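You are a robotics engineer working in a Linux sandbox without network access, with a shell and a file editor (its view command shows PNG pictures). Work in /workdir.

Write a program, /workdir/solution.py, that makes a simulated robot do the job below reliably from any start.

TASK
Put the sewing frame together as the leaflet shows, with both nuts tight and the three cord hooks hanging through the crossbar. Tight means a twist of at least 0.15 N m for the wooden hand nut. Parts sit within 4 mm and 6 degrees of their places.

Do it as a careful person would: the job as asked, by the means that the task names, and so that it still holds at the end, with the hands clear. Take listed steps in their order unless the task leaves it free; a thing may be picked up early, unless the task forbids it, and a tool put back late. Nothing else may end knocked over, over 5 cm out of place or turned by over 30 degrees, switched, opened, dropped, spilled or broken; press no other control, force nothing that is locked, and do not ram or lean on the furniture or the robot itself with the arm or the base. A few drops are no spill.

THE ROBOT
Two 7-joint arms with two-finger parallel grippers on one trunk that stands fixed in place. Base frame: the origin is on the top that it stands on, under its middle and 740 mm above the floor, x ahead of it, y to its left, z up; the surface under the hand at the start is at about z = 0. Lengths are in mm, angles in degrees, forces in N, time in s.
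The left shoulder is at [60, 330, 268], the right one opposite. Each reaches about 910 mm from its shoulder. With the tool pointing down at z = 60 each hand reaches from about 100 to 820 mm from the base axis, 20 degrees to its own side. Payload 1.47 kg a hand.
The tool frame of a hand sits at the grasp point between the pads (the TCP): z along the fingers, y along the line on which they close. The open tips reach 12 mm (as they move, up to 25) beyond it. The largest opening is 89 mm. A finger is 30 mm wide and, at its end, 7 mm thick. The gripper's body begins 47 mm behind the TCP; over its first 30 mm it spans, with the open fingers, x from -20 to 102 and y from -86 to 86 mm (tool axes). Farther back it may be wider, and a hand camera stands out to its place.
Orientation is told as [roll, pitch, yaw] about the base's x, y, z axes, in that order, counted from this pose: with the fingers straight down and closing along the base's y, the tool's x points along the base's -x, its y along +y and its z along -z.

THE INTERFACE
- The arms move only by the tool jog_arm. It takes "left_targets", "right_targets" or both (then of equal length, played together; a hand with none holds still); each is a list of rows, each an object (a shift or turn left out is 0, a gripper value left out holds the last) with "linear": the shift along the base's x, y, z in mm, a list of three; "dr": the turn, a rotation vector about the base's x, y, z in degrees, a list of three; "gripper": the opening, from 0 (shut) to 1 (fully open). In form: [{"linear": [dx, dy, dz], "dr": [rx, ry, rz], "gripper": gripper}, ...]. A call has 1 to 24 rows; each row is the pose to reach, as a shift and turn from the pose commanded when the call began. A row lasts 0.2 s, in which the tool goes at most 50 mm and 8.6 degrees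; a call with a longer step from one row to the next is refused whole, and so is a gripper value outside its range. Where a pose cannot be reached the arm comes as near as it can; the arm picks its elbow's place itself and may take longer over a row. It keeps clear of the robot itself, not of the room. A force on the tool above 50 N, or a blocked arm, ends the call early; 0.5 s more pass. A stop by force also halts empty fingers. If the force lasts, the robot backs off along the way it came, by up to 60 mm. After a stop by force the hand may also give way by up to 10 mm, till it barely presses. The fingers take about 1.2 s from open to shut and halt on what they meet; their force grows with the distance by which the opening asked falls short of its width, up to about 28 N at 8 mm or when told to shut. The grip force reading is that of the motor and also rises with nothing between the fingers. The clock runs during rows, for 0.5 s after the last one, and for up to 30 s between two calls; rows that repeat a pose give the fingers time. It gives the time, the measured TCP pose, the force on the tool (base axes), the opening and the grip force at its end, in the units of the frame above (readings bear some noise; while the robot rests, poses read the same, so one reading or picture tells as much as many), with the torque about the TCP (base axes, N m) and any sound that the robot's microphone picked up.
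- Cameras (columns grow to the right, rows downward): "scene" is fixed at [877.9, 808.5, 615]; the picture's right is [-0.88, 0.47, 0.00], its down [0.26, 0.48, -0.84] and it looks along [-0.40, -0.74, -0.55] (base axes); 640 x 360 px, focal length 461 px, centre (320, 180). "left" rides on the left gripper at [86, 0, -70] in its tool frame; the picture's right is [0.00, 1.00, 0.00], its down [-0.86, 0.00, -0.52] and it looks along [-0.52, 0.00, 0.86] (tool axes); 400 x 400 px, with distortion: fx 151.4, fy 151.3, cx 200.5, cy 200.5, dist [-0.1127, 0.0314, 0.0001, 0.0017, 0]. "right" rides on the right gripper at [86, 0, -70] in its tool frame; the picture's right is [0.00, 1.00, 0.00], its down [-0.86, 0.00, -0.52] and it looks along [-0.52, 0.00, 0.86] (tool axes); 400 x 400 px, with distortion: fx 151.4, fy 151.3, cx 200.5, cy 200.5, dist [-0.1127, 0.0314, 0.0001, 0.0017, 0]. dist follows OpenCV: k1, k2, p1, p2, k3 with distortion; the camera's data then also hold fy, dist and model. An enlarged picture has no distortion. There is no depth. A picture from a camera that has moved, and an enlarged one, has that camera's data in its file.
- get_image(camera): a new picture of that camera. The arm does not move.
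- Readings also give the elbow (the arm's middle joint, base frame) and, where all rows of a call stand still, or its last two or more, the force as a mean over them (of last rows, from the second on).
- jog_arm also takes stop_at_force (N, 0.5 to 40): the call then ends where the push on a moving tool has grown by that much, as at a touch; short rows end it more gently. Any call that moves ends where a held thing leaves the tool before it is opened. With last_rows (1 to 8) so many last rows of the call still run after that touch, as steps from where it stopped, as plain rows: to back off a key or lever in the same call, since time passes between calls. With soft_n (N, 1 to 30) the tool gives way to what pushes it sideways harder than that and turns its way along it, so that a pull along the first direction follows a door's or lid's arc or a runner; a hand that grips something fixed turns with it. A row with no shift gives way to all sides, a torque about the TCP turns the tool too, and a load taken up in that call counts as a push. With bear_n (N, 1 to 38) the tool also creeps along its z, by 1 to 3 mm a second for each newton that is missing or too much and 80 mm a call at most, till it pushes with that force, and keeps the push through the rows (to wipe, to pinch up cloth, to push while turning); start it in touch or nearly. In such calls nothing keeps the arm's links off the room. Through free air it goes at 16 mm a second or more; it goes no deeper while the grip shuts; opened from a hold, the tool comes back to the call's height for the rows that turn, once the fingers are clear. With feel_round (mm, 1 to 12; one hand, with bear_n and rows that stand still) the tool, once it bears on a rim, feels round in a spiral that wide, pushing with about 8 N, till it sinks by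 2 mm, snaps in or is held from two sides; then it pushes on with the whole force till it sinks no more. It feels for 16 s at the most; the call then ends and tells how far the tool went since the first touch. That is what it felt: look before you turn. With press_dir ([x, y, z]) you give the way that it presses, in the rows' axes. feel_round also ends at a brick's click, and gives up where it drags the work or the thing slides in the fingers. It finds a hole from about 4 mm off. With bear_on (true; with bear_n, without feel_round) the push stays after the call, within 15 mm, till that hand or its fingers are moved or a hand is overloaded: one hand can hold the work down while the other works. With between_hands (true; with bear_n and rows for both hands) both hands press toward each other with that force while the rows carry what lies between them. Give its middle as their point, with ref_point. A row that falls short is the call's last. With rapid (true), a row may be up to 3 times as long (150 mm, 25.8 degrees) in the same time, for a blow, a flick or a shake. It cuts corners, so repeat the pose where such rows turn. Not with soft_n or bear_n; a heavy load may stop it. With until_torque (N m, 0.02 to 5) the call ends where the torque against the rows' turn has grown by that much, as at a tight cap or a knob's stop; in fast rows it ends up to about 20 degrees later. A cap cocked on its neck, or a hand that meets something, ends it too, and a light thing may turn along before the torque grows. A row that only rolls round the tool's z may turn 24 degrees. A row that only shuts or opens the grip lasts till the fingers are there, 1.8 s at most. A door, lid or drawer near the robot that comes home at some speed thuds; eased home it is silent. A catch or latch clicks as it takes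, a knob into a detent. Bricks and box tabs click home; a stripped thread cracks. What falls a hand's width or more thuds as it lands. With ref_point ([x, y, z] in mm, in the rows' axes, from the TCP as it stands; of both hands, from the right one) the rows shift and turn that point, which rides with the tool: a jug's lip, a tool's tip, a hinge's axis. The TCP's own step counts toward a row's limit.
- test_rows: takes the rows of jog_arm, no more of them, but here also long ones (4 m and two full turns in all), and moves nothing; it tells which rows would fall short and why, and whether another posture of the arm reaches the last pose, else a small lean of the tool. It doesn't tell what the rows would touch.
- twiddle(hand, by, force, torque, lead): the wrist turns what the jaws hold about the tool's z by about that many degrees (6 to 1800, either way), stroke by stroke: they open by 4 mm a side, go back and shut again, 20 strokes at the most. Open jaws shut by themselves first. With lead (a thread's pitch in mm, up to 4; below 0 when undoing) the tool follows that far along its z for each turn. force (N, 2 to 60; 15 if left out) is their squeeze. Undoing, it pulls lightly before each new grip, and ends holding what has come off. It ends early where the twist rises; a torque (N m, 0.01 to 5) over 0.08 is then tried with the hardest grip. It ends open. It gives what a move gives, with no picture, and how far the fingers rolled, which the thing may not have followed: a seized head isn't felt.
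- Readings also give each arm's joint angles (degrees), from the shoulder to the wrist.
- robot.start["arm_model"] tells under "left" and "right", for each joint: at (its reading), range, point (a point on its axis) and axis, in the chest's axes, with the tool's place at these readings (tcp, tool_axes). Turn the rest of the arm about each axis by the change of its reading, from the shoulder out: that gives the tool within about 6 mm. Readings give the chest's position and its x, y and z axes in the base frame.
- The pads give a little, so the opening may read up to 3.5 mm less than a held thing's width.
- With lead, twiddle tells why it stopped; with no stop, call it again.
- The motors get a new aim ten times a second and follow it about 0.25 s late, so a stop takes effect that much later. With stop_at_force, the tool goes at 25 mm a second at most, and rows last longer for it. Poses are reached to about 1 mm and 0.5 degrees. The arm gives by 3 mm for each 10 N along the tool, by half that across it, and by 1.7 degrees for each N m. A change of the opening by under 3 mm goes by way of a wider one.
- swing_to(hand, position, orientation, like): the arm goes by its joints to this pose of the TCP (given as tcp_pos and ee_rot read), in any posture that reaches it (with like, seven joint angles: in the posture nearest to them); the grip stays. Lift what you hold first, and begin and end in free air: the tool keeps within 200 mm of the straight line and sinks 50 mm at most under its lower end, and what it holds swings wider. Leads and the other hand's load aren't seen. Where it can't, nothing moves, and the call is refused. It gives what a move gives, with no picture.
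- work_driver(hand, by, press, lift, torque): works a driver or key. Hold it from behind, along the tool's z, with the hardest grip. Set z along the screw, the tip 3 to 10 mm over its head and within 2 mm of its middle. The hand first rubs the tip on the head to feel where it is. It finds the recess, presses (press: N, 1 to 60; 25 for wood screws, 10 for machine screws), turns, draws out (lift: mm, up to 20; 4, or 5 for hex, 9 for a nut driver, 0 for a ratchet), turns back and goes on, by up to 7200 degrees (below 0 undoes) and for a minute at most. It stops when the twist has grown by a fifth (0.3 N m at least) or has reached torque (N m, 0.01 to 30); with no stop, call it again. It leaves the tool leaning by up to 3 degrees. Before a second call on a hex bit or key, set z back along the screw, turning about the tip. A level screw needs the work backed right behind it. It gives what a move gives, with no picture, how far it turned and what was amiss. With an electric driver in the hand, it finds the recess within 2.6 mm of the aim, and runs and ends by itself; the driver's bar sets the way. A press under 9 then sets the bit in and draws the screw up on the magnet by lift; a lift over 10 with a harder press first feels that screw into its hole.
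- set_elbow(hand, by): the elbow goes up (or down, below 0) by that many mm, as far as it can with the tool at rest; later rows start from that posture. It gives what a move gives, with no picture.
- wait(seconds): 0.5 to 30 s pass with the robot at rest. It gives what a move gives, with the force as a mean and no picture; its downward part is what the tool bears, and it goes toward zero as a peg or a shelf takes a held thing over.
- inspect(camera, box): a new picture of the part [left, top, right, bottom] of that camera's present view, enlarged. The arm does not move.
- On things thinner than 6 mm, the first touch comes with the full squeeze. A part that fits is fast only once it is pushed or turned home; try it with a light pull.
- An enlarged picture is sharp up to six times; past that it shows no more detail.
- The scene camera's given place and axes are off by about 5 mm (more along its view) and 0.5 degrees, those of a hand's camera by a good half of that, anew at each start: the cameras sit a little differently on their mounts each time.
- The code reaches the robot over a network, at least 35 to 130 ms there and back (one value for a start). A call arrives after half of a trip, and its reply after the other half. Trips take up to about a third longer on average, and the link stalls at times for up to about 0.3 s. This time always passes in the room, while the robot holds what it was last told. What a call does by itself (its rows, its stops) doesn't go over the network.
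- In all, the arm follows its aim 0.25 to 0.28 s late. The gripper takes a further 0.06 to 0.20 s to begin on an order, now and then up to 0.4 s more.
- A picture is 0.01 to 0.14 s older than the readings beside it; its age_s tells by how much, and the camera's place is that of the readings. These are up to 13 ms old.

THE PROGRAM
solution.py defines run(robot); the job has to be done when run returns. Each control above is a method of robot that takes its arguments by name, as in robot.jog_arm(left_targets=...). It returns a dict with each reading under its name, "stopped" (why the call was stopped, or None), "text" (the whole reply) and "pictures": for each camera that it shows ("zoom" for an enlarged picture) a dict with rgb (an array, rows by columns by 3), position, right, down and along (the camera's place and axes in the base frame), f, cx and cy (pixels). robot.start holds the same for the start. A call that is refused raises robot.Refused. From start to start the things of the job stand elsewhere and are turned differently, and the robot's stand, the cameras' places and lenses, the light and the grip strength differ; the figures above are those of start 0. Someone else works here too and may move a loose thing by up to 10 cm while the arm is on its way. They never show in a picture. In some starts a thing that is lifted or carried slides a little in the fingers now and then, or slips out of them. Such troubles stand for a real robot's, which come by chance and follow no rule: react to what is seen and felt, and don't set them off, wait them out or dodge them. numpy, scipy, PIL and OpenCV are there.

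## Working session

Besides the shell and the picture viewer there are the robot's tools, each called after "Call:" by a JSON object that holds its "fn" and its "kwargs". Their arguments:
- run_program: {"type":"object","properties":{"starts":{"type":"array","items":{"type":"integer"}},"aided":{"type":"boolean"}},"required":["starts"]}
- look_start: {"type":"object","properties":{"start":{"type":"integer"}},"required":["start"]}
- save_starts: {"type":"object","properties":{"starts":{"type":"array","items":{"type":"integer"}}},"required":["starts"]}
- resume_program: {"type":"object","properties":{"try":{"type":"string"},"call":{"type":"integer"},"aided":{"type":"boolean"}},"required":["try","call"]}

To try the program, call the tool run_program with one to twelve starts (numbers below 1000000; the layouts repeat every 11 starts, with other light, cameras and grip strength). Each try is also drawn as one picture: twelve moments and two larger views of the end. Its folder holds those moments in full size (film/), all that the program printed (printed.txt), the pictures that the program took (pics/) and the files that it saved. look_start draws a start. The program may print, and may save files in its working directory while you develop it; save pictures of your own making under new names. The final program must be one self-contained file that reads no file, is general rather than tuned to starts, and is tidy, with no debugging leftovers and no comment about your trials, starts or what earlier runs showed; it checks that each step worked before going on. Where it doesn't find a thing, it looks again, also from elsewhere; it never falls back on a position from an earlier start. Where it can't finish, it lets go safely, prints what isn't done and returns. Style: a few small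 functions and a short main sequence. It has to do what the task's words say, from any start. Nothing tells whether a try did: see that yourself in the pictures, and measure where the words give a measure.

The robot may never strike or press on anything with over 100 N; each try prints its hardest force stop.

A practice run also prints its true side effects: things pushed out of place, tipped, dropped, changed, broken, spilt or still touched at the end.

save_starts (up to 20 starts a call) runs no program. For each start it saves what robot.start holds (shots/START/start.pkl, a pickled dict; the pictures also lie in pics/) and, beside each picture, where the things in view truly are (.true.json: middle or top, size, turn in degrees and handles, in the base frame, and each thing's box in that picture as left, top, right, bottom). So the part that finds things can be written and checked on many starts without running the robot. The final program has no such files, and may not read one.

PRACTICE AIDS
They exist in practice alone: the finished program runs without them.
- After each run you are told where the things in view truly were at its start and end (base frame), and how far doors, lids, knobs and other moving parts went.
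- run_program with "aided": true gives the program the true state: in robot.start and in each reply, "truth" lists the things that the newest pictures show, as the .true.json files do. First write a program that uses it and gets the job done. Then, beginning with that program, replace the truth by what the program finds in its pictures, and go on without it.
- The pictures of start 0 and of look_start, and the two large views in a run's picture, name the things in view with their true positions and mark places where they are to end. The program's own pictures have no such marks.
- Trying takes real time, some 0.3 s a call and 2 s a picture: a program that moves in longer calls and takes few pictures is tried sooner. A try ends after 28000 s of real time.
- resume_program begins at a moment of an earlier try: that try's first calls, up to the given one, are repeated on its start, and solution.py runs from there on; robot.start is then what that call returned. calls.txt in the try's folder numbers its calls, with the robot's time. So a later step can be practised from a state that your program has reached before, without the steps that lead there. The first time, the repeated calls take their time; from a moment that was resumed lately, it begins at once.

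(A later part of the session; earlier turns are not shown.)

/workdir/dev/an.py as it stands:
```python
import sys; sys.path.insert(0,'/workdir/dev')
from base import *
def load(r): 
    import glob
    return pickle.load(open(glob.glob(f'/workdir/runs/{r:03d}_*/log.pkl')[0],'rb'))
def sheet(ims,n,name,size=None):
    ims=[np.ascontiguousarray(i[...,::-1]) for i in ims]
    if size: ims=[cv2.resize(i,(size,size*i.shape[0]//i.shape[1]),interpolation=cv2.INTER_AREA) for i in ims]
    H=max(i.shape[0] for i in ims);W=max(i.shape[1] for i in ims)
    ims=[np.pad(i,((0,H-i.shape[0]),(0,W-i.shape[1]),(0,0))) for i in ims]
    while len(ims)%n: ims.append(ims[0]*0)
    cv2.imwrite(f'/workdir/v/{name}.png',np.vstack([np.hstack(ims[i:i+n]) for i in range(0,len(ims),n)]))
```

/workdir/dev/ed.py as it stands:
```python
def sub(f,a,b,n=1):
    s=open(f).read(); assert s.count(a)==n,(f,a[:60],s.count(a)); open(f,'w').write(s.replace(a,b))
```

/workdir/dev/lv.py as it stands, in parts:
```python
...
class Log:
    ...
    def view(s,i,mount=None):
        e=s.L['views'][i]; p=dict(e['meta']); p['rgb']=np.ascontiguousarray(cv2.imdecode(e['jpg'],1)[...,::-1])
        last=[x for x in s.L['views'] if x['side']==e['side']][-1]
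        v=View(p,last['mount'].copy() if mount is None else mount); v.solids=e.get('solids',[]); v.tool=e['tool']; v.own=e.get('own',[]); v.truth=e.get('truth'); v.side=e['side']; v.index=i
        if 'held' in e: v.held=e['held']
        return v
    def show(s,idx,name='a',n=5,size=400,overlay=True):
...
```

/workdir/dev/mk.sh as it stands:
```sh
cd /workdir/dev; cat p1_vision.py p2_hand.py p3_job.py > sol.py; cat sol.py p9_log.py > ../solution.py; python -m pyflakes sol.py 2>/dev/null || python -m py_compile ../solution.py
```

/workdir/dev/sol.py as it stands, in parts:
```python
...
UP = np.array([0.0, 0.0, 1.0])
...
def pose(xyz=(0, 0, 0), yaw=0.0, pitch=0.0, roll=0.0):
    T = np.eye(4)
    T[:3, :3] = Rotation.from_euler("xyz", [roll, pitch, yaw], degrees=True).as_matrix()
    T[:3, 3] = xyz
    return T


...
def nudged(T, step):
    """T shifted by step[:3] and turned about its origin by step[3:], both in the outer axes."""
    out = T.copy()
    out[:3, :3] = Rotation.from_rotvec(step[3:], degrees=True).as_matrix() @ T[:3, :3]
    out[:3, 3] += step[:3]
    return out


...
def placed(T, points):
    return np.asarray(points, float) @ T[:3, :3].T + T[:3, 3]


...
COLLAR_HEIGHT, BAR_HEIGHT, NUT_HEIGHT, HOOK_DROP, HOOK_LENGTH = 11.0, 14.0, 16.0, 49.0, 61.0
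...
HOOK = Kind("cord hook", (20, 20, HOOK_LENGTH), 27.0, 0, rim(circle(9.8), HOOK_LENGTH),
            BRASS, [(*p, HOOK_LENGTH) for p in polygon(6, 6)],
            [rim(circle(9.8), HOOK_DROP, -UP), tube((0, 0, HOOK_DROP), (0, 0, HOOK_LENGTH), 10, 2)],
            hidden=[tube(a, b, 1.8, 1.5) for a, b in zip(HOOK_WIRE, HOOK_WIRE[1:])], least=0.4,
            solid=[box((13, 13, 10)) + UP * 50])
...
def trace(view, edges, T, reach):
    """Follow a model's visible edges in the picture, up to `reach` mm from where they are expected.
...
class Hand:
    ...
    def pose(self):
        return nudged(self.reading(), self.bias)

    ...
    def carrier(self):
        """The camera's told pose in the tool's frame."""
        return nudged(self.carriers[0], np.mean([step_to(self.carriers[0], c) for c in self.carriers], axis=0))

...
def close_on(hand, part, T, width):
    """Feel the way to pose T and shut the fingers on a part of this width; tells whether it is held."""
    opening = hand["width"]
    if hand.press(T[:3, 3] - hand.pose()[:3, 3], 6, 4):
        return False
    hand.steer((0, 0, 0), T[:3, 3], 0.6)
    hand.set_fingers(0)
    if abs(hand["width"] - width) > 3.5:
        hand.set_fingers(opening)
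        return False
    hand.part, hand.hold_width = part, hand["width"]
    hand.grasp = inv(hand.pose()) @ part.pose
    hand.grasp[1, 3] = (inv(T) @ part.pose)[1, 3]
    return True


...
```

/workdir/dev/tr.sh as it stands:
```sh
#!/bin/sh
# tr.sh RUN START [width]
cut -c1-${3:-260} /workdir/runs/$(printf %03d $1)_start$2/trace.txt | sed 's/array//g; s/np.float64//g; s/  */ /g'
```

```bash
cd /workdir/dev; ls ../runs/028_start51; sh tr.sh 28 51 200 | sed -n '/==== cord/,$p' | grep -v "\. jog"; sh tr.sh 28 51 200 | grep -E "mount|sight . frame bed"; sh tr.sh 28 49 200 | sed -n '/==== fence/,/==== upr/p' | grep -v "\. jog"
```

```text
calls.txt
film
film.png
log.pkl
pics
printed.txt
solution.py
trace.txt
 723.5 c293 v77 ==== cord hook -50.0
 728.1 c295 v78 sight l cord hook 15 [352.7 127.3 27. ] -0.0
 730.3 c297 v79 sight l cord hook 10 [352.8 127.5 27. ] -0.0
 746.9 c307 v80 sight l crossbar 8 [433.4 -72.5 194.5] -0.4
 746.9 c308 v81 grasp cord hook 0.73 moved [ 1.6 -0.2 0. -0. 0.9 -0. ] w 19.2 yaw -0.0 
 760.7 c313 v81 lowered True 0.4 [-0.5 -0.9] from [-0.1 -0.3]
 763.0 c316 v82 seat cord hook -0.0 [-0.5 -1.2 -0. 0.3 -0.1 0. ] 
 763.0 c316 v82 ==== cord hook 0
 767.1 c318 v83 sight l cord hook 15 [352.5 172.2 27. ] -0.0
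 773.6 c321 v84 sight l cord hook 10 [352.5 173.3 27. ] -0.0
 785.2 c326 v85 sight l crossbar 8 [433. -72.1 194.5] -0.6
 785.2 c327 v86 grasp cord hook 0.68 moved [-2.2 -0. 1. -0.1 -0.5 0. ] w 19.2 yaw -0.0 
 799.8 c333 v86 lowered True -1.7 [ 0.1 -0.5] from [ 0.2 -0.3]
 802.1 c336 v87 seat cord hook -0.0 [ 0.2 -0.8 -0. 1.6 0.5 -0. ] 
 802.1 c336 v87 ==== cord hook 50.0
 808.6 c339 v88 sight l cord hook 15 [352.6 217.6 27. ] -0.0
 810.4 c341 v89 sight l cord hook 10 [352.7 217.3 27. ] -0.0
 822.8 c347 v90 sight l crossbar 8 [432.9 -72.9 194.5] -0.3
 822.8 c348 v91 grasp cord hook 0.74 moved [ 0.4 -0.1 0. -0. 0. 0. ] w 19.4 yaw -0.0 
 836.6 c353 v91 lowered True -0.3 [-0.7 0.3] from [0.3 0.4]
 838.9 c356 v92 seat cord hook -0.1 [-0.5 1. -0.1 0.4 -0.5 -0. ] 
 844.5 c358 v92 end cpu 70.85162415699999
 12.3 c11 v5 sight r frame bed 20 [398.4 -76.6 12. ] 0.3
 54.5 c26 v19 sight r frame bed 15 [399.6 -74.5 12. ] 0.3
 70.8 c34 v23 mount right [-1.59, 2.19, -0.09, -0.1, -0.18, -0.11] [397.2 -72.2 12. ] rpy[0. 0. 0.4]
 80.7 c38 v24 sight l frame bed 15 [396.5 -69.2 12. ] -0.1
 97.2 c46 v28 mount left [-0.15, -3.41, 4.4, -0.11, 0.04, 0.02] [397.5 -71.9 12. ] rpy[ 0. 0. -0.1]
 111.8 c54 v31 sight l frame bed 8 [397.7 -72.3 12. ] -0.1
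 120.0 c58 v32 sight l frame bed 8 [397.7 -72.1 12. ] -0.1
 163.5 c84 v37 sight r frame bed 8 [397.7 -72. 12. ] 0.3
 171.7 c88 v38 sight r frame bed 8 [397.9 -72.5 12. ] 0.3
 206.2 c109 v44 sight r frame bed 8 [396.9 -71.9 12. ] 0.4
 214.4 c113 v45 sight r frame bed 8 [396.5 -72.6 12. ] 0.3
 242.9 c132 v51 sight r frame bed 8 [397.9 -72.3 12. ] 0.3
 276.2 c155 v57 sight r frame bed 8 [396.6 -72.4 12. ] 0.3
 311.5 c179 v63 sight r frame bed 8 [397.2 -72.5 12. ] 0.4
 355.2 c205 v68 sight l frame bed 8 [397.7 -71.8 12. ] -0.1
 528.7 c241 v70 . jog l [0.38] [431.9, -185.1, 236.8] F [-0.2, 0.6, 0.4] stopped in row 23 (left hand): the torque grew by the amount asked; the commanded pose is now the measured one 
 546.6 c253 v74 sight l frame bed 8 [397.6 -71.6 12. ] -0.1
 719.9 c289 v76 . jog l [0.34] [432.9, 38.7, 235.8] F [0.1, -0.1, -0.7] stopped in row 22 (left hand): the torque grew by the amount asked; the commanded pose is now the measured one 
 98.4 c46 v28 ==== fence strip 0
 102.9 c48 v29 sight l fence strip 15 [537. 171.7 12. ] -0.0
 106.0 c50 v30 sight l fence strip 10 [536.9 171.3 12. ] -0.1
 113.7 c54 v31 sight l frame bed 8 [397.2 -73.6 12. ] -0.1
 119.9 c56 v31 felt 0.0
 122.1 c58 v32 sight l frame bed 8 [397.6 -73.4 12. ] 0.0
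 122.1 c59 v33 grasp fence strip 0.69 moved [-1.3 -0.2 0. -0. -0. 0.3] w 11.6 yaw -0.4 
 129.2 c62 v33 lowered False 8.5 [ 0.1 -1. ] from [0.2 0.3]
 132.4 c64 v33 lowered False 8.5 [-0. -1.3] from [-0. -0.4]
 138.9 c69 v33 lowered False 8.8 [-0.8 0.6] from [-0.8 0.1]
 144.8 c74 v33 lowered False 10.8 [ 1.3 -0.2] from [1.3 0. ]
 153.2 c81 v33 lowered False 8.5 [-1. 1.2] from [-0.2 1.2]
 160.8 c88 v33 lowered False 10.5 [ 1.5 -1.3] from [ 1.2 -0.9]
 167.8 c93 v33 lowered True 0.7 [-0. -1.3] from [-0.3 -1. ]
 174.0 c97 v34 seat fence strip -0.2 [-0.4 1. -0.2 0. 0.1 -0.3] 
 174.0 c97 v34 ==== upright 112.0
```

```bash
cd /workdir/dev; python - <<'E'
from lv import *
L=Log(28,51); L.show([84,85,86,89,91],n=5,size=400)
for n,k,r in L.calls[-32:-16]:
    print(n,{a:b for a,b in k.items() if 'targets' not in a},r['time'],r['left_tcp_pos'],r['left_ee_rot'],r['left_contact_force'],r['left_width'],str(r['stopped'])[:40])
E
```

```text
jog_arm {} 767.1 [348.5, 171.3, 158.1] [0.0, -0.2, -100.9] [0.8, 0.2, 0.4] 35.2 None
jog_arm {} 772.6 [353.0, 170.8, 118.9] [-0.1, -0.1, 101.1] [-0.5, -0.7, -0.1] 37.7 None
jog_arm {} 773.6 [352.9, 170.9, 117.5] [-0.1, -0.1, 101.2] [0.6, 0.7, -0.5] 37.7 None
jog_arm {'stop_at_force': 6} 775.3 [353.0, 172.5, 103.0] [-0.1, -0.1, 101.2] [-1.4, -0.7, 0.2] 37.7 None
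jog_arm {} 776.7 [352.9, 172.6, 102.9] [-0.1, -0.1, 101.2] [0.0, -0.2, 0.0] 19.2 None
jog_arm {'stop_at_force': 8} 781.3 [352.9, 173.4, 158.9] [-0.1, -0.1, 101.2] [1.2, -0.4, 0.2] 19.2 None
jog_arm {} 785.2 [493.8, -72.1, 314.5] [-0.1, -0.1, 101.2] [-0.2, -0.4, -0.6] 19.2 None
jog_arm {} 788.9 [433.0, -72.7, 302.2] [0.0, 0.4, 100.5] [-0.4, 0.3, -1.4] 19.2 None
jog_arm {} 789.9 [434.0, -76.4, 301.7] [0.0, 0.4, 100.5] [0.5, -0.3, -0.1] 19.2 None
jog_arm {} 790.8 [434.1, -74.4, 301.3] [0.0, 0.4, 100.5] [-0.3, -0.1, -0.2] 19.2 None
jog_arm {'stop_at_force': 5} 792.6 [434.2, -74.9, 289.3] [0.0, 0.4, 100.5] [-1.2, -0.6, -0.4] 19.2 None
jog_arm {'stop_at_force': 4} 794.9 [434.0, -74.7, 279.4] [0.0, 0.4, 100.5] [0.1, -0.4, -0.9] 19.2 None
jog_arm {'stop_at_force': 5} 799.8 [434.1, -75.1, 234.8] [0.0, 0.4, 100.5] [-0.1, -0.8, 0.3] 19.2 stopped in row 21 (left hand): the force
jog_arm {} 800.9 [434.0, -75.1, 234.7] [0.0, 0.4, 100.5] [0.1, 0.5, -0.3] 35.2 None
jog_arm {} 802.1 [433.6, -75.7, 290.2] [0.0, 0.4, 100.5] [-0.1, -0.4, -0.3] 35.2 None
jog_arm {} 807.7 [350.9, 216.3, 162.6] [0.0, 0.0, -100.9] [-0.7, -0.7, -0.5] 35.2 None
```

View /workdir/v/a.png

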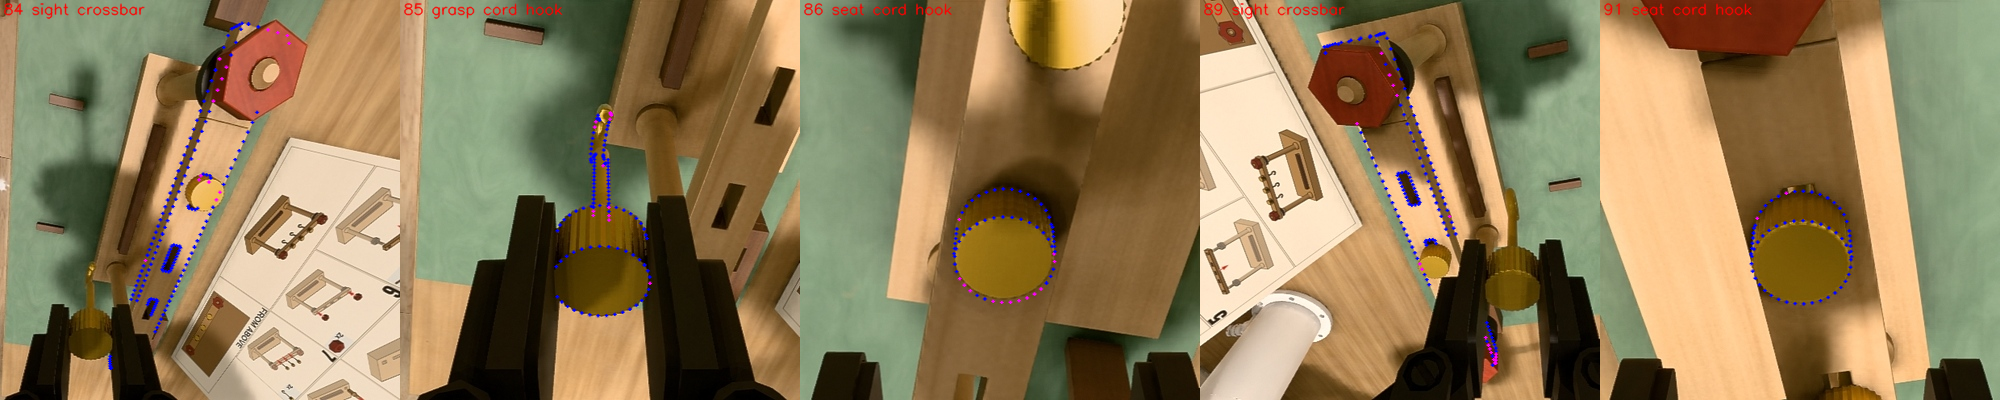

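```bash
cd /workdir/dev; cat > t31.py <<'E'
from lv import *
import glob,os,re
rows=[]
for d in sorted(glob.glob('/workdir/runs/01[6]_start*')+glob.glob('/workdir/runs/02[8]_start*')):
    L=Log(int(d[14:17]),int(d.split('start')[1])); txt=open(d+'/trace.txt').read()
    for m in re.finditer(r'v(\d+) grasp cord hook \S+ moved \[(.*?)\].*\n(?:.* \. jog.*\n)*.* lowered True (\S+) \[(.*?)\].*\n.* v(\d+) seat cord hook \S+ \[(.*?)\]',txt):
        mv=np.array(m[2].split(),float); low=np.array(m[4].split(),float); st=np.array(m[6].split(),float)
        v=L.view(int(m[1])-1); g0=v.held[1]; g1=nudged(g0,mv); H=UP*55
        dh=placed(g1,H)-placed(g0,H); xdir=v.tool[:3,0]
        head=st[:3]+np.cross(np.radians(st[3:]),H)
        rows.append([dh[0],dh[2],float(m[3]),(head[:2]-low)@xdir[:2],head[0],head[1],low@xdir[:2],mv[4]])
a=np.array(rows); print(len(a),'dx dz h err headx heady low pitch'); print(a.mean(0),a.std(0),abs(a).max(0)); print(np.corrcoef(a.T).round(2)); print(a[np.argsort(-abs(a[:,5]))[:10]])
print(np.linalg.lstsq(np.c_[a[:,0],np.ones(len(a))],a[:,3],rcond=None)[0])
E
python t31.py
```

```text
72 dx dz h err headx heady low pitch
[-0.19  0.4  -0.65  0.4   0.21  0.2  -0.01  0.39] [0.55 0.81 0.66 0.63 0.54 0.76 0.47 0.42] [1.72 3.71 2.   1.97 1.2  2.56 1.59 1.5 ]
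[[ 1.   -0.61  0.83 -0.84 -0.23 -0.25  0.05 -0.42]
 [-0.61  1.   -0.44  0.55  0.15  0.24 -0.14  0.42]
 [ 0.83 -0.44  1.   -0.76 -0.28 -0.32  0.02 -0.32]
 [-0.84  0.55 -0.76  1.    0.29  0.22 -0.22  0.27]
 [-0.23  0.15 -0.28  0.29  1.    0.01 -0.08  0.25]
 [-0.25  0.24 -0.32  0.22  0.01  1.    0.27  0.4 ]
 [ 0.05 -0.14  0.02 -0.22 -0.08  0.27  1.   -0.19]
 [-0.42  0.42 -0.32  0.27  0.25  0.4  -0.19  1.  ]]
[[-1.11  1.   -1.6   1.97  0.11 -2.56  0.57 -0.3 ]
 [-1.72  1.   -1.7   1.91  0.68 -2.34  0.51 -0.5 ]
 [-1.06  1.01 -1.4   1.39  0.6   1.74  0.43  1.  ]
 [-1.24  1.01 -1.9   0.98  0.65  1.58  0.7   1.4 ]
 [ 0.74  0.01  0.4  -0.6  -0.6  -1.49 -0.98  0.9 ]
 [-1.19  1.   -2.    1.34 -0.19  1.3  -0.1   0.2 ]
 [ 0.1  -0.   -0.4   0.1   0.7   1.22  1.23  0.1 ]
 [ 0.   -0.   -0.4   0.94 -0.48  1.21  0.17  0.1 ]
 [-0.87  1.   -1.6   0.95  0.21  1.21  0.27  0.7 ]
 [-0.28  0.   -1.   -0.47 -0.2   1.18  1.59  0.4 ]]
[-0.96  0.22]
```

```bash
cd /workdir/dev; python - <<'E'
from ed import sub
sub('p3_job.py','''    hand.grasp = inv(hand.pose()) @ part.pose


# ---------------------------------------------------------------- putting in place''','''    before, hand.grasp = hand.grasp, inv(hand.pose()) @ part.pose
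    if part.kind is HOOK:       # the head's distance shows poorly, but it is known not to shift across the pads
        gripped, seen = [placed(grasp, UP * (HOOK_DROP + HOOK_LENGTH) / 2) for grasp in (before, hand.grasp)]
        ray = seen - hand.carrier()[:3, 3]
        hand.grasp = pose(ray * (gripped - seen)[0] / ray[0]) @ hand.grasp


# ---------------------------------------------------------------- putting in place''')
E
sh mk.sh; awk 'length>120' sol.py; python -c "import sol"
```

```text
(no output)
```

Call:
{"fn": "run_program", "kwargs": {"starts": [56,57,58,59,60,61,62,63,64,65,66,67]}}

```text
start 56: the program ran to its end; ended at 889 s after 373 calls; force stops 0; side effects: none; picture: runs/029_start56/film.png
truly, at the start (base frame, mm): upright middle [388.0, -358.0, 121.0], turned 90.0 degrees; upright middle [388.0, -278.0, 121.0], turned 90.0 degrees; collar middle [513.0, -358.0, 18.0], turned 90.0 degrees; collar middle [513.0, -278.0, 18.0], turned 90.0 degrees; crossbar middle [538.0, -73.0, 27.0], turned 90.0 degrees; cord hook middle [353.0, 127.0, 57.0], turned 90.0 degrees; cord hook middle [353.0, 172.0, 57.0], turned 90.0 degrees; cord hook middle [353.0, 217.0, 57.0], turned 90.0 degrees; fence strip middle [538.0, 172.0, 23.0], turned 90.0 degrees; wooden hand nut middle [453.0, 132.0, 20.0], turned 90.0 degrees; wooden hand nut middle [453.0, 212.0, 20.0], turned 90.0 degrees; leaflet middle [171.0, 26.0, 133.0], turned 90.0 degrees; frame bed middle [398.0, -73.0, 30.0], turned 90.0 degrees; green work board middle [448.0, -73.0, 38.0], turned 90.0 degrees
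truly, at the end (base frame, mm): upright middle [433.0, -185.0, 125.0], turned 89.0 degrees; upright middle [433.0, 39.0, 125.0], turned 88.0 degrees; collar middle [433.0, -185.0, 188.0], turned 93.0 degrees; collar middle [433.0, 39.0, 188.0], turned 90.0 degrees; crossbar middle [434.0, -74.0, 201.0], turned 90.0 degrees; cord hook middle [435.0, -124.0, 189.0], turned 90.0 degrees; cord hook middle [433.0, -73.0, 189.0], turned 90.0 degrees; cord hook middle [434.0, -23.0, 189.0], turned 90.0 degrees; fence strip middle [433.0, -73.0, 50.0], turned 90.0 degrees; wooden hand nut middle [433.0, -185.0, 216.0], turned 16.0 degrees; wooden hand nut middle [433.0, 39.0, 216.0], turned 76.0 degrees; blue paste cloth middle [267.0, 570.0, 27.0]; rag tray middle [163.0, 582.0, 7.0], turned 90.0 degrees
end 889.1

start 57: the program ran to its end; ended at 840 s after 329 calls; force stops 0; side effects: none; picture: runs/029_start57/film.png
truly, at the start (base frame, mm): upright middle [388.0, -258.0, 121.0], turned 90.0 degrees; upright middle [388.0, -178.0, 121.0], turned 90.0 degrees; collar middle [513.0, -258.0, 18.0], turned 90.0 degrees; collar middle [513.0, -178.0, 18.0], turned 90.0 degrees; crossbar middle [538.0, 27.0, 27.0], turned 90.0 degrees; cord hook middle [353.0, 227.0, 57.0], turned 90.0 degrees; cord hook middle [353.0, 272.0, 57.0], turned 90.0 degrees; cord hook middle [353.0, 317.0, 57.0], turned 90.0 degrees; fence strip middle [538.0, 272.0, 23.0], turned 90.0 degrees; wooden hand nut middle [453.0, 232.0, 20.0], turned 90.0 degrees; wooden hand nut middle [453.0, 312.0, 20.0], turned 90.0 degrees; frame bed middle [398.0, 27.0, 30.0], turned 90.0 degrees; green work board middle [448.0, 27.0, 38.0], turned 90.0 degrees; leaflet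 middle [171.0, 10.0, 133.0], turned 87.0 degrees
truly, at the end (base frame, mm): upright middle [433.0, -85.0, 125.0], turned 89.0 degrees; upright middle [433.0, 139.0, 125.0], turned 88.0 degrees; collar middle [433.0, -85.0, 188.0], turned 89.0 degrees; collar middle [433.0, 139.0, 188.0], turned 90.0 degrees; crossbar middle [433.0, 27.0, 201.0], turned 90.0 degrees; cord hook middle [434.0, -24.0, 189.0], turned 90.0 degrees; cord hook middle [433.0, 27.0, 189.0], turned 90.0 degrees; cord hook middle [434.0, 76.0, 189.0], turned 90.0 degrees; fence strip middle [433.0, 28.0, 50.0], turned 90.0 degrees; wooden hand nut middle [433.0, -85.0, 216.0], turned 16.0 degrees; wooden hand nut middle [433.0, 139.0, 216.0], turned 76.0 degrees; blue paste cloth middle [267.0, 670.0, 27.0]
end 839.7

start 58: the program ran to its end; ended at 214 s after 115 calls; force stops 0; side effects: none; picture: runs/029_start58/film.png
truly, at the start (base frame, mm): upright middle [388.0, -258.0, 121.0], turned 90.0 degrees; upright middle [388.0, -178.0, 121.0], turned 90.0 degrees; collar middle [513.0, -258.0, 18.0], turned 90.0 degrees; collar middle [513.0, -178.0, 18.0], turned 90.0 degrees; crossbar middle [538.0, 27.0, 27.0], turned 90.0 degrees; cord hook middle [353.0, 227.0, 57.0], turned 90.0 degrees; cord hook middle [353.0, 272.0, 57.0], turned 90.0 degrees; cord hook middle [353.0, 317.0, 57.0], turned 90.0 degrees; fence strip middle [538.0, 272.0, 23.0], turned 90.0 degrees; wooden hand nut middle [453.0, 232.0, 20.0], turned 90.0 degrees; wooden hand nut middle [453.0, 312.0, 20.0], turned 90.0 degrees; leaflet middle [175.0, 22.0, 133.0], turned 90.0 degrees; frame bed middle [398.0, 27.0, 30.0], turned 90.0 degrees; green work board middle [448.0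, 27.0, 38.0], turned 90.0 degrees
truly, at the end (base frame, mm): upright middle [388.0, -258.0, 121.0], turned 90.0 degrees; upright middle [501.0, 140.0, 117.0], turned 90.0 degrees; collar middle [513.0, -258.0, 18.0], turned 90.0 degrees; collar middle [513.0, -178.0, 18.0], turned 90.0 degrees; crossbar middle [538.0, 27.0, 27.0], turned 90.0 degrees; cord hook middle [353.0, 227.0, 57.0], turned 90.0 degrees; cord hook middle [353.0, 272.0, 57.0], turned 90.0 degrees; cord hook middle [353.0, 317.0, 57.0], turned 90.0 degrees; fence strip middle [433.0, 27.0, 50.0], turned 90.0 degrees; wooden hand nut middle [453.0, 232.0, 20.0], turned 90.0 degrees; wooden hand nut middle [453.0, 312.0, 20.0], turned 90.0 degrees; blue paste cloth middle [268.0, 670.0, 27.0]
Trying again: the upright slipped out of the fingers.
Trying again: the right hand did not get there: None.
Trying again: the right hand did not get there: None.
Trying again: the right hand did not get there: None.
Trying again: the right hand did not get there: None.
Trying again: the right hand did not get there: None.
Trying again: the right hand did not get there: None.
Giving up: the upright could not be put in its place. Not done: upright, upright, collar, collar, crossbar, hand nut, hand nut, cord hook, cord hook, cord hook
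end 213.8

start 59: the program ran to its end; ended at 1023 s after 405 calls; force stops 0; side effects: none; picture: runs/029_start59/film.png
truly, at the start (base frame, mm): upright middle [388.0, -258.0, 121.0], turned 90.0 degrees; upright middle [388.0, -178.0, 121.0], turned 90.0 degrees; collar middle [513.0, -258.0, 18.0], turned 90.0 degrees; collar middle [513.0, -178.0, 18.0], turned 90.0 degrees; crossbar middle [538.0, 27.0, 27.0], turned 90.0 degrees; cord hook middle [353.0, 227.0, 57.0], turned 90.0 degrees; cord hook middle [353.0, 272.0, 57.0], turned 90.0 degrees; cord hook middle [353.0, 317.0, 57.0], turned 90.0 degrees; fence strip middle [538.0, 272.0, 23.0], turned 90.0 degrees; wooden hand nut middle [453.0, 232.0, 20.0], turned 90.0 degrees; wooden hand nut middle [453.0, 312.0, 20.0], turned 90.0 degrees; frame bed middle [398.0, 27.0, 30.0], turned 90.0 degrees; green work board middle [448.0, 27.0, 38.0], turned 90.0 degrees; leaflet middle [173.0, 7.0, 133.0], turned 91.0 degrees
truly, at the end (base frame, mm): upright middle [433.0, -85.0, 125.0], turned 90.0 degrees; upright middle [433.0, 139.0, 125.0], turned 88.0 degrees; collar middle [434.0, -84.0, 188.0], turned 88.0 degrees; collar middle [433.0, 138.0, 188.0], turned 90.0 degrees; crossbar middle [433.0, 27.0, 201.0], turned 90.0 degrees; cord hook middle [434.0, -24.0, 189.0], turned 91.0 degrees; cord hook middle [433.0, 27.0, 189.0], turned 91.0 degrees; cord hook middle [432.0, 76.0, 189.0], turned 91.0 degrees; fence strip middle [433.0, 27.0, 50.0], turned 90.0 degrees; wooden hand nut middle [433.0, -85.0, 216.0], turned 136.0 degrees; wooden hand nut middle [433.0, 139.0, 216.0], turned 75.0 degrees; blue paste cloth middle [267.0, 670.0, 27.0]
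Trying again: the upright slipped out of the fingers.
Trying again: the upright does not sit in its place.
Trying again: the crossbar slipped out of the fingers.
end 1023.1

start 60: the program ran to its end; ended at 872 s after 373 calls; force stops 0; side effects: none; picture: runs/029_start60/film.png
truly, at the start (base frame, mm): upright middle [388.0, -358.0, 121.0], turned 90.0 degrees; upright middle [388.0, -278.0, 121.0], turned 90.0 degrees; collar middle [513.0, -358.0, 18.0], turned 90.0 degrees; collar middle [513.0, -278.0, 18.0], turned 90.0 degrees; crossbar middle [538.0, -73.0, 27.0], turned 90.0 degrees; cord hook middle [353.0, 127.0, 57.0], turned 90.0 degrees; cord hook middle [353.0, 172.0, 57.0], turned 90.0 degrees; cord hook middle [353.0, 217.0, 57.0], turned 90.0 degrees; fence strip middle [538.0, 172.0, 23.0], turned 90.0 degrees; wooden hand nut middle [453.0, 132.0, 20.0], turned 90.0 degrees; wooden hand nut middle [453.0, 212.0, 20.0], turned 90.0 degrees; frame bed middle [398.0, -73.0, 30.0], turned 90.0 degrees; green work board middle [448.0, -73.0, 38.0], turned 90.0 degrees; leaflet middle [185.0, 45.0, 133.0], turned 90.0 degrees
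truly, at the end (base frame, mm): upright middle [433.0, -184.0, 125.0], turned 90.0 degrees; upright middle [433.0, 39.0, 125.0], turned 89.0 degrees; collar middle [434.0, -184.0, 188.0], turned 88.0 degrees; collar middle [433.0, 40.0, 188.0], turned 91.0 degrees; crossbar middle [433.0, -73.0, 201.0], turned 90.0 degrees; cord hook middle [435.0, -123.0, 189.0], turned 90.0 degrees; cord hook middle [433.0, -72.0, 189.0], turned 90.0 degrees; cord hook middle [433.0, -23.0, 189.0], turned 90.0 degrees; fence strip middle [433.0, -72.0, 50.0], turned 90.0 degrees; wooden hand nut middle [433.0, -184.0, 216.0], turned 137.0 degrees; wooden hand nut middle [433.0, 39.0, 216.0], turned 76.0 degrees; blue paste cloth middle [267.0, 570.0, 27.0]; rag tray middle [163.0, 582.0, 7.0], turned 90.0 degrees; frame bed middle [398.0, -73.0, 30.0], turned 90.0 degrees
end 871.8

start 61: the program ran to its end; ended at 866 s after 366 calls; force stops 0; side effects: none; picture: runs/029_start61/film.png
truly, at the start (base frame, mm): upright middle [388.0, -258.0, 121.0], turned 90.0 degrees; upright middle [388.0, -178.0, 121.0], turned 90.0 degrees; collar middle [513.0, -258.0, 18.0], turned 90.0 degrees; collar middle [513.0, -178.0, 18.0], turned 90.0 degrees; crossbar middle [538.0, 27.0, 27.0], turned 90.0 degrees; cord hook middle [353.0, 227.0, 57.0], turned 90.0 degrees; cord hook middle [353.0, 272.0, 57.0], turned 90.0 degrees; cord hook middle [353.0, 317.0, 57.0], turned 90.0 degrees; fence strip middle [538.0, 272.0, 23.0], turned 90.0 degrees; wooden hand nut middle [453.0, 232.0, 20.0], turned 90.0 degrees; wooden hand nut middle [453.0, 312.0, 20.0], turned 90.0 degrees; frame bed middle [398.0, 27.0, 30.0], turned 90.0 degrees; leaflet middle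 [168.0, 15.0, 133.0], turned 93.0 degrees; green work board middle [448.0, 27.0, 38.0], turned 90.0 degrees
truly, at the end (base frame, mm): upright middle [433.0, -85.0, 125.0], turned 89.0 degrees; upright middle [433.0, 139.0, 125.0], turned 88.0 degrees; collar middle [434.0, -85.0, 188.0], turned 88.0 degrees; collar middle [433.0, 139.0, 188.0], turned 90.0 degrees; crossbar middle [434.0, 27.0, 201.0], turned 90.0 degrees; cord hook middle [434.0, -24.0, 189.0], turned 90.0 degrees; cord hook middle [434.0, 26.0, 189.0], turned 90.0 degrees; cord hook middle [435.0, 76.0, 189.0], turned 90.0 degrees; fence strip middle [433.0, 27.0, 50.0], turned 90.0 degrees; wooden hand nut middle [433.0, -85.0, 216.0], turned 136.0 degrees; wooden hand nut middle [433.0, 139.0, 216.0], turned 76.0 degrees; blue paste cloth middle [268.0, 670.0, 27.0]
end 865.8

start 62: the program ran to its end; ended at 840 s after 336 calls; force stops 0; side effects: none; picture: runs/029_start62/film.png
truly, at the start (base frame, mm): upright middle [388.0, -358.0, 121.0], turned 90.0 degrees; upright middle [388.0, -278.0, 121.0], turned 90.0 degrees; collar middle [513.0, -358.0, 18.0], turned 90.0 degrees; collar middle [513.0, -278.0, 18.0], turned 90.0 degrees; crossbar middle [538.0, -73.0, 27.0], turned 90.0 degrees; cord hook middle [353.0, 127.0, 57.0], turned 90.0 degrees; cord hook middle [353.0, 172.0, 57.0], turned 90.0 degrees; cord hook middle [353.0, 217.0, 57.0], turned 90.0 degrees; fence strip middle [538.0, 172.0, 23.0], turned 90.0 degrees; wooden hand nut middle [453.0, 132.0, 20.0], turned 90.0 degrees; wooden hand nut middle [453.0, 212.0, 20.0], turned 90.0 degrees; leaflet middle [161.0, 40.0, 133.0], turned 89.0 degrees; frame bed middle [398.0,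 -73.0, 30.0], turned 90.0 degrees; green work board middle [448.0, -73.0, 38.0], turned 90.0 degrees
truly, at the end (base frame, mm): upright middle [433.0, -185.0, 125.0], turned 90.0 degrees; upright middle [433.0, 39.0, 125.0], turned 88.0 degrees; collar middle [434.0, -184.0, 188.0], turned 89.0 degrees; collar middle [433.0, 39.0, 188.0], turned 90.0 degrees; crossbar middle [433.0, -73.0, 201.0], turned 90.0 degrees; cord hook middle [434.0, -123.0, 189.0], turned 90.0 degrees; cord hook middle [434.0, -73.0, 189.0], turned 90.0 degrees; cord hook middle [434.0, -23.0, 189.0], turned 90.0 degrees; fence strip middle [433.0, -73.0, 50.0], turned 90.0 degrees; wooden hand nut middle [433.0, -185.0, 216.0], turned 139.0 degrees; wooden hand nut middle [433.0, 39.0, 216.0], turned 75.0 degrees; blue paste cloth middle [268.0, 570.0, 27.0]; rag tray middle [163.0, 582.0, 7.0], turned 90.0 degrees
end 840.4

start 63: the program ran to its end; ended at 882 s after 373 calls; force stops 0; side effects: none; picture: runs/029_start63/film.png
truly, at the start (base frame, mm): upright middle [388.0, -358.0, 121.0], turned 90.0 degrees; upright middle [388.0, -278.0, 121.0], turned 90.0 degrees; collar middle [513.0, -358.0, 18.0], turned 90.0 degrees; collar middle [513.0, -278.0, 18.0], turned 90.0 degrees; crossbar middle [538.0, -73.0, 27.0], turned 90.0 degrees; cord hook middle [353.0, 127.0, 57.0], turned 90.0 degrees; cord hook middle [353.0, 172.0, 57.0], turned 90.0 degrees; cord hook middle [353.0, 217.0, 57.0], turned 90.0 degrees; fence strip middle [538.0, 172.0, 23.0], turned 90.0 degrees; wooden hand nut middle [453.0, 132.0, 20.0], turned 90.0 degrees; wooden hand nut middle [453.0, 212.0, 20.0], turned 90.0 degrees; frame bed middle [398.0, -73.0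, 30.0], turned 90.0 degrees; green work board middle [448.0, -73.0, 38.0], turned 90.0 degrees; leaflet middle [159.0, -23.0, 133.0], turned 90.0 degrees
truly, at the end (base frame, mm): upright middle [433.0, -185.0, 125.0], turned 90.0 degrees; upright middle [433.0, 39.0, 125.0], turned 89.0 degrees; collar middle [433.0, -185.0, 188.0], turned 89.0 degrees; collar middle [433.0, 39.0, 188.0], turned 89.0 degrees; crossbar middle [433.0, -74.0, 201.0], turned 90.0 degrees; cord hook middle [434.0, -123.0, 189.0], turned 90.0 degrees; cord hook middle [433.0, -73.0, 189.0], turned 90.0 degrees; cord hook middle [433.0, -23.0, 189.0], turned 90.0 degrees; fence strip middle [433.0, -73.0, 50.0], turned 90.0 degrees; wooden hand nut middle [433.0, -185.0, 216.0], turned 135.0 degrees; wooden hand nut middle [433.0, 39.0, 216.0], turned 75.0 degrees; blue paste cloth middle [267.0, 570.0, 27.0]; rag tray middle [163.0, 582.0, 7.0], turned 90.0 degrees; frame bed middle [398.0, -73.0, 30.0], turned 90.0 degrees
end 881.5

start 64: the program ran to its end; ended at 905 s after 348 calls; force stops 0; side effects: none; picture: runs/029_start64/film.png
truly, at the start (base frame, mm): upright middle [388.0, -258.0, 121.0], turned 90.0 degrees; upright middle [388.0, -178.0, 121.0], turned 90.0 degrees; collar middle [513.0, -258.0, 18.0], turned 90.0 degrees; collar middle [513.0, -178.0, 18.0], turned 90.0 degrees; crossbar middle [538.0, 27.0, 27.0], turned 90.0 degrees; cord hook middle [353.0, 227.0, 57.0], turned 90.0 degrees; cord hook middle [353.0, 272.0, 57.0], turned 90.0 degrees; cord hook middle [353.0, 317.0, 57.0], turned 90.0 degrees; fence strip middle [538.0, 272.0, 23.0], turned 90.0 degrees; wooden hand nut middle [453.0, 232.0, 20.0], turned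 90.0 degrees; wooden hand nut middle [453.0, 312.0, 20.0], turned 90.0 degrees; frame bed middle [398.0, 27.0, 30.0], turned 90.0 degrees; green work board middle [448.0, 27.0, 38.0], turned 90.0 degrees; leaflet middle [181.0, 45.0, 133.0], turned 90.0 degrees
truly, at the end (base frame, mm): upright middle [433.0, -85.0, 125.0], turned 89.0 degrees; upright middle [433.0, 139.0, 125.0], turned 88.0 degrees; collar middle [433.0, -85.0, 188.0], turned 88.0 degrees; collar middle [433.0, 139.0, 188.0], turned 92.0 degrees; crossbar middle [433.0, 26.0, 201.0], turned 90.0 degrees; cord hook middle [472.0, -36.0, 38.0], turned 92.0 degrees; cord hook middle [353.0, 272.0, 57.0], turned 90.0 degrees; cord hook middle [353.0, 317.0, 57.0], turned 90.0 degrees; fence strip middle [433.0, 27.0, 50.0], turned 90.0 degrees; wooden hand nut middle [433.0, -85.0, 216.0], turned 137.0 degrees; wooden hand nut middle [433.0, 139.0, 216.0], turned 75.0 degrees; blue paste cloth middle [268.0, 670.0, 27.0]
Trying again: the cord hook slipped out of the fingers.
Trying again: there is no room to grip the cord hook.
Trying again: there is no room to grip the cord hook.
Trying again: there is no room to grip the cord hook.
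Trying again: there is no room to grip the cord hook.
Trying again: there is no room to grip the cord hook.
Trying again: there is no room to grip the cord hook.
Giving up: the cord hook could not be put in its place. Not done: cord hook, cord hook, cord hook
end 905.4

start 65: the program ran to its end; ended at 852 s after 350 calls; force stops 0; side effects: none; picture: runs/029_start65/film.png
truly, at the start (base frame, mm): upright middle [388.0, -158.0, 121.0], turned 90.0 degrees; upright middle [388.0, -78.0, 121.0], turned 90.0 degrees; collar middle [513.0, -158.0, 18.0], turned 90.0 degrees; collar middle [513.0, -78.0, 18.0], turned 90.0 degrees; crossbar middle [538.0, 127.0, 27.0], turned 90.0 degrees; cord hook middle [353.0, 327.0, 57.0], turned 90.0 degrees; cord hook middle [353.0, 372.0, 57.0], turned 90.0 degrees; cord hook middle [353.0, 417.0, 57.0], turned 90.0 degrees; fence strip middle [538.0, 372.0, 23.0], turned 90.0 degrees; wooden hand nut middle [453.0, 332.0, 20.0], turned 90.0 degrees; wooden hand nut middle [453.0, 412.0, 20.0], turned 90.0 degrees; leaflet middle [174.0, 23.0, 133.0], turned 91.0 degrees; frame bed middle [398.0, 127.0, 30.0], turned 90.0 degrees; green work board middle [448.0, 127.0, 38.0], turned 90.0 degrees
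truly, at the end (base frame, mm): upright middle [433.0, 15.0, 125.0], turned 90.0 degrees; upright middle [433.0, 239.0, 125.0], turned 88.0 degrees; collar middle [433.0, 15.0, 188.0], turned 88.0 degrees; collar middle [433.0, 239.0, 188.0], turned 90.0 degrees; crossbar middle [433.0, 127.0, 201.0], turned 90.0 degrees; cord hook middle [433.0, 77.0, 189.0], turned 90.0 degrees; cord hook middle [433.0, 126.0, 189.0], turned 90.0 degrees; cord hook middle [433.0, 177.0, 189.0], turned 90.0 degrees; fence strip middle [433.0, 127.0, 50.0], turned 90.0 degrees; wooden hand nut middle [433.0, 15.0, 216.0], turned 135.0 degrees; wooden hand nut middle [433.0, 239.0, 216.0], turned 75.0 degrees; frame bed middle [398.0, 127.0, 30.0], turned 90.0 degrees; green work board middle [448.0, 127.0, 38.0], turned 90.0 degrees
end 851.6

start 66: the program ran to its end; ended at 926 s after 400 calls; force stops 0; side effects: none; picture: runs/029_start66/film.png
truly, at the start (base frame, mm): upright middle [388.0, -158.0, 121.0], turned 90.0 degrees; upright middle [388.0, -78.0, 121.0], turned 90.0 degrees; collar middle [513.0, -158.0, 18.0], turned 90.0 degrees; collar middle [513.0, -78.0, 18.0], turned 90.0 degrees; crossbar middle [538.0, 127.0, 27.0], turned 90.0 degrees; cord hook middle [353.0, 327.0, 57.0], turned 90.0 degrees; cord hook middle [353.0, 372.0, 57.0], turned 90.0 degrees; cord hook middle [353.0, 417.0, 57.0], turned 90.0 degrees; fence strip middle [538.0, 372.0, 23.0], turned 90.0 degrees; wooden hand nut middle [453.0, 332.0, 20.0], turned 90.0 degrees; wooden hand nut middle [453.0, 412.0, 20.0], turned 90.0 degrees; frame bed middle [398.0, 127.0, 30.0], turned 90.0 degrees; green work board middle [448.0, 127.0, 38.0], turned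 90.0 degrees; leaflet middle [180.0, 4.0, 133.0], turned 90.0 degrees
truly, at the end (base frame, mm): upright middle [433.0, 15.0, 125.0], turned 89.0 degrees; upright middle [433.0, 239.0, 125.0], turned 88.0 degrees; collar middle [433.0, 16.0, 188.0], turned 88.0 degrees; collar middle [433.0, 239.0, 188.0], turned 90.0 degrees; crossbar middle [433.0, 127.0, 201.0], turned 90.0 degrees; cord hook middle [433.0, 77.0, 189.0], turned 90.0 degrees; cord hook middle [434.0, 126.0, 189.0], turned 90.0 degrees; cord hook middle [433.0, 176.0, 189.0], turned 90.0 degrees; fence strip middle [433.0, 128.0, 50.0], turned 90.0 degrees; wooden hand nut middle [433.0, 15.0, 216.0], turned 136.0 degrees; wooden hand nut middle [433.0, 239.0, 216.0], turned 75.0 degrees; frame bed middle [398.0, 127.0, 30.0], turned 90.0 degrees; green work board middle [448.0, 127.0, 38.0], turned 90.0 degrees
end 926.4

start 67: the program ran to its end; ended at 843 s after 336 calls; force stops 0; side effects: none; picture: runs/029_start67/film.png
truly, at the start (base frame, mm): upright middle [388.0, -358.0, 121.0], turned 90.0 degrees; upright middle [388.0, -278.0, 121.0], turned 90.0 degrees; collar middle [513.0, -358.0, 18.0], turned 90.0 degrees; collar middle [513.0, -278.0, 18.0], turned 90.0 degrees; crossbar middle [538.0, -73.0, 27.0], turned 90.0 degrees; cord hook middle [353.0, 127.0, 57.0], turned 90.0 degrees; cord hook middle [353.0, 172.0, 57.0], turned 90.0 degrees; cord hook middle [353.0, 217.0, 57.0], turned 90.0 degrees; fence strip middle [538.0, 172.0, 23.0], turned 90.0 degrees; wooden hand nut middle [453.0, 132.0, 20.0], turned 90.0 degrees; wooden hand nut middle [453.0, 212.0, 20.0], turned 90.0 degrees; leaflet middle [171.0, 26.0, 133.0], turned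 90.0 degrees; frame bed middle [398.0, -73.0, 30.0], turned 90.0 degrees; green work board middle [448.0, -73.0, 38.0], turned 90.0 degrees
truly, at the end (base frame, mm): upright middle [433.0, -185.0, 125.0], turned 89.0 degrees; upright middle [433.0, 39.0, 125.0], turned 88.0 degrees; collar middle [433.0, -185.0, 188.0], turned 88.0 degrees; collar middle [433.0, 39.0, 188.0], turned 89.0 degrees; crossbar middle [433.0, -73.0, 201.0], turned 90.0 degrees; cord hook middle [433.0, -123.0, 189.0], turned 90.0 degrees; cord hook middle [434.0, -73.0, 189.0], turned 90.0 degrees; cord hook middle [434.0, -23.0, 189.0], turned 90.0 degrees; fence strip middle [433.0, -73.0, 50.0], turned 90.0 degrees; wooden hand nut middle [433.0, -185.0, 216.0], turned 137.0 degrees; wooden hand nut middle [433.0, 39.0, 216.0], turned 76.0 degrees; blue paste cloth middle [268.0, 570.0, 27.0]; rag tray middle [163.0, 582.0, 7.0], turned 90.0 degrees
end 842.9
```

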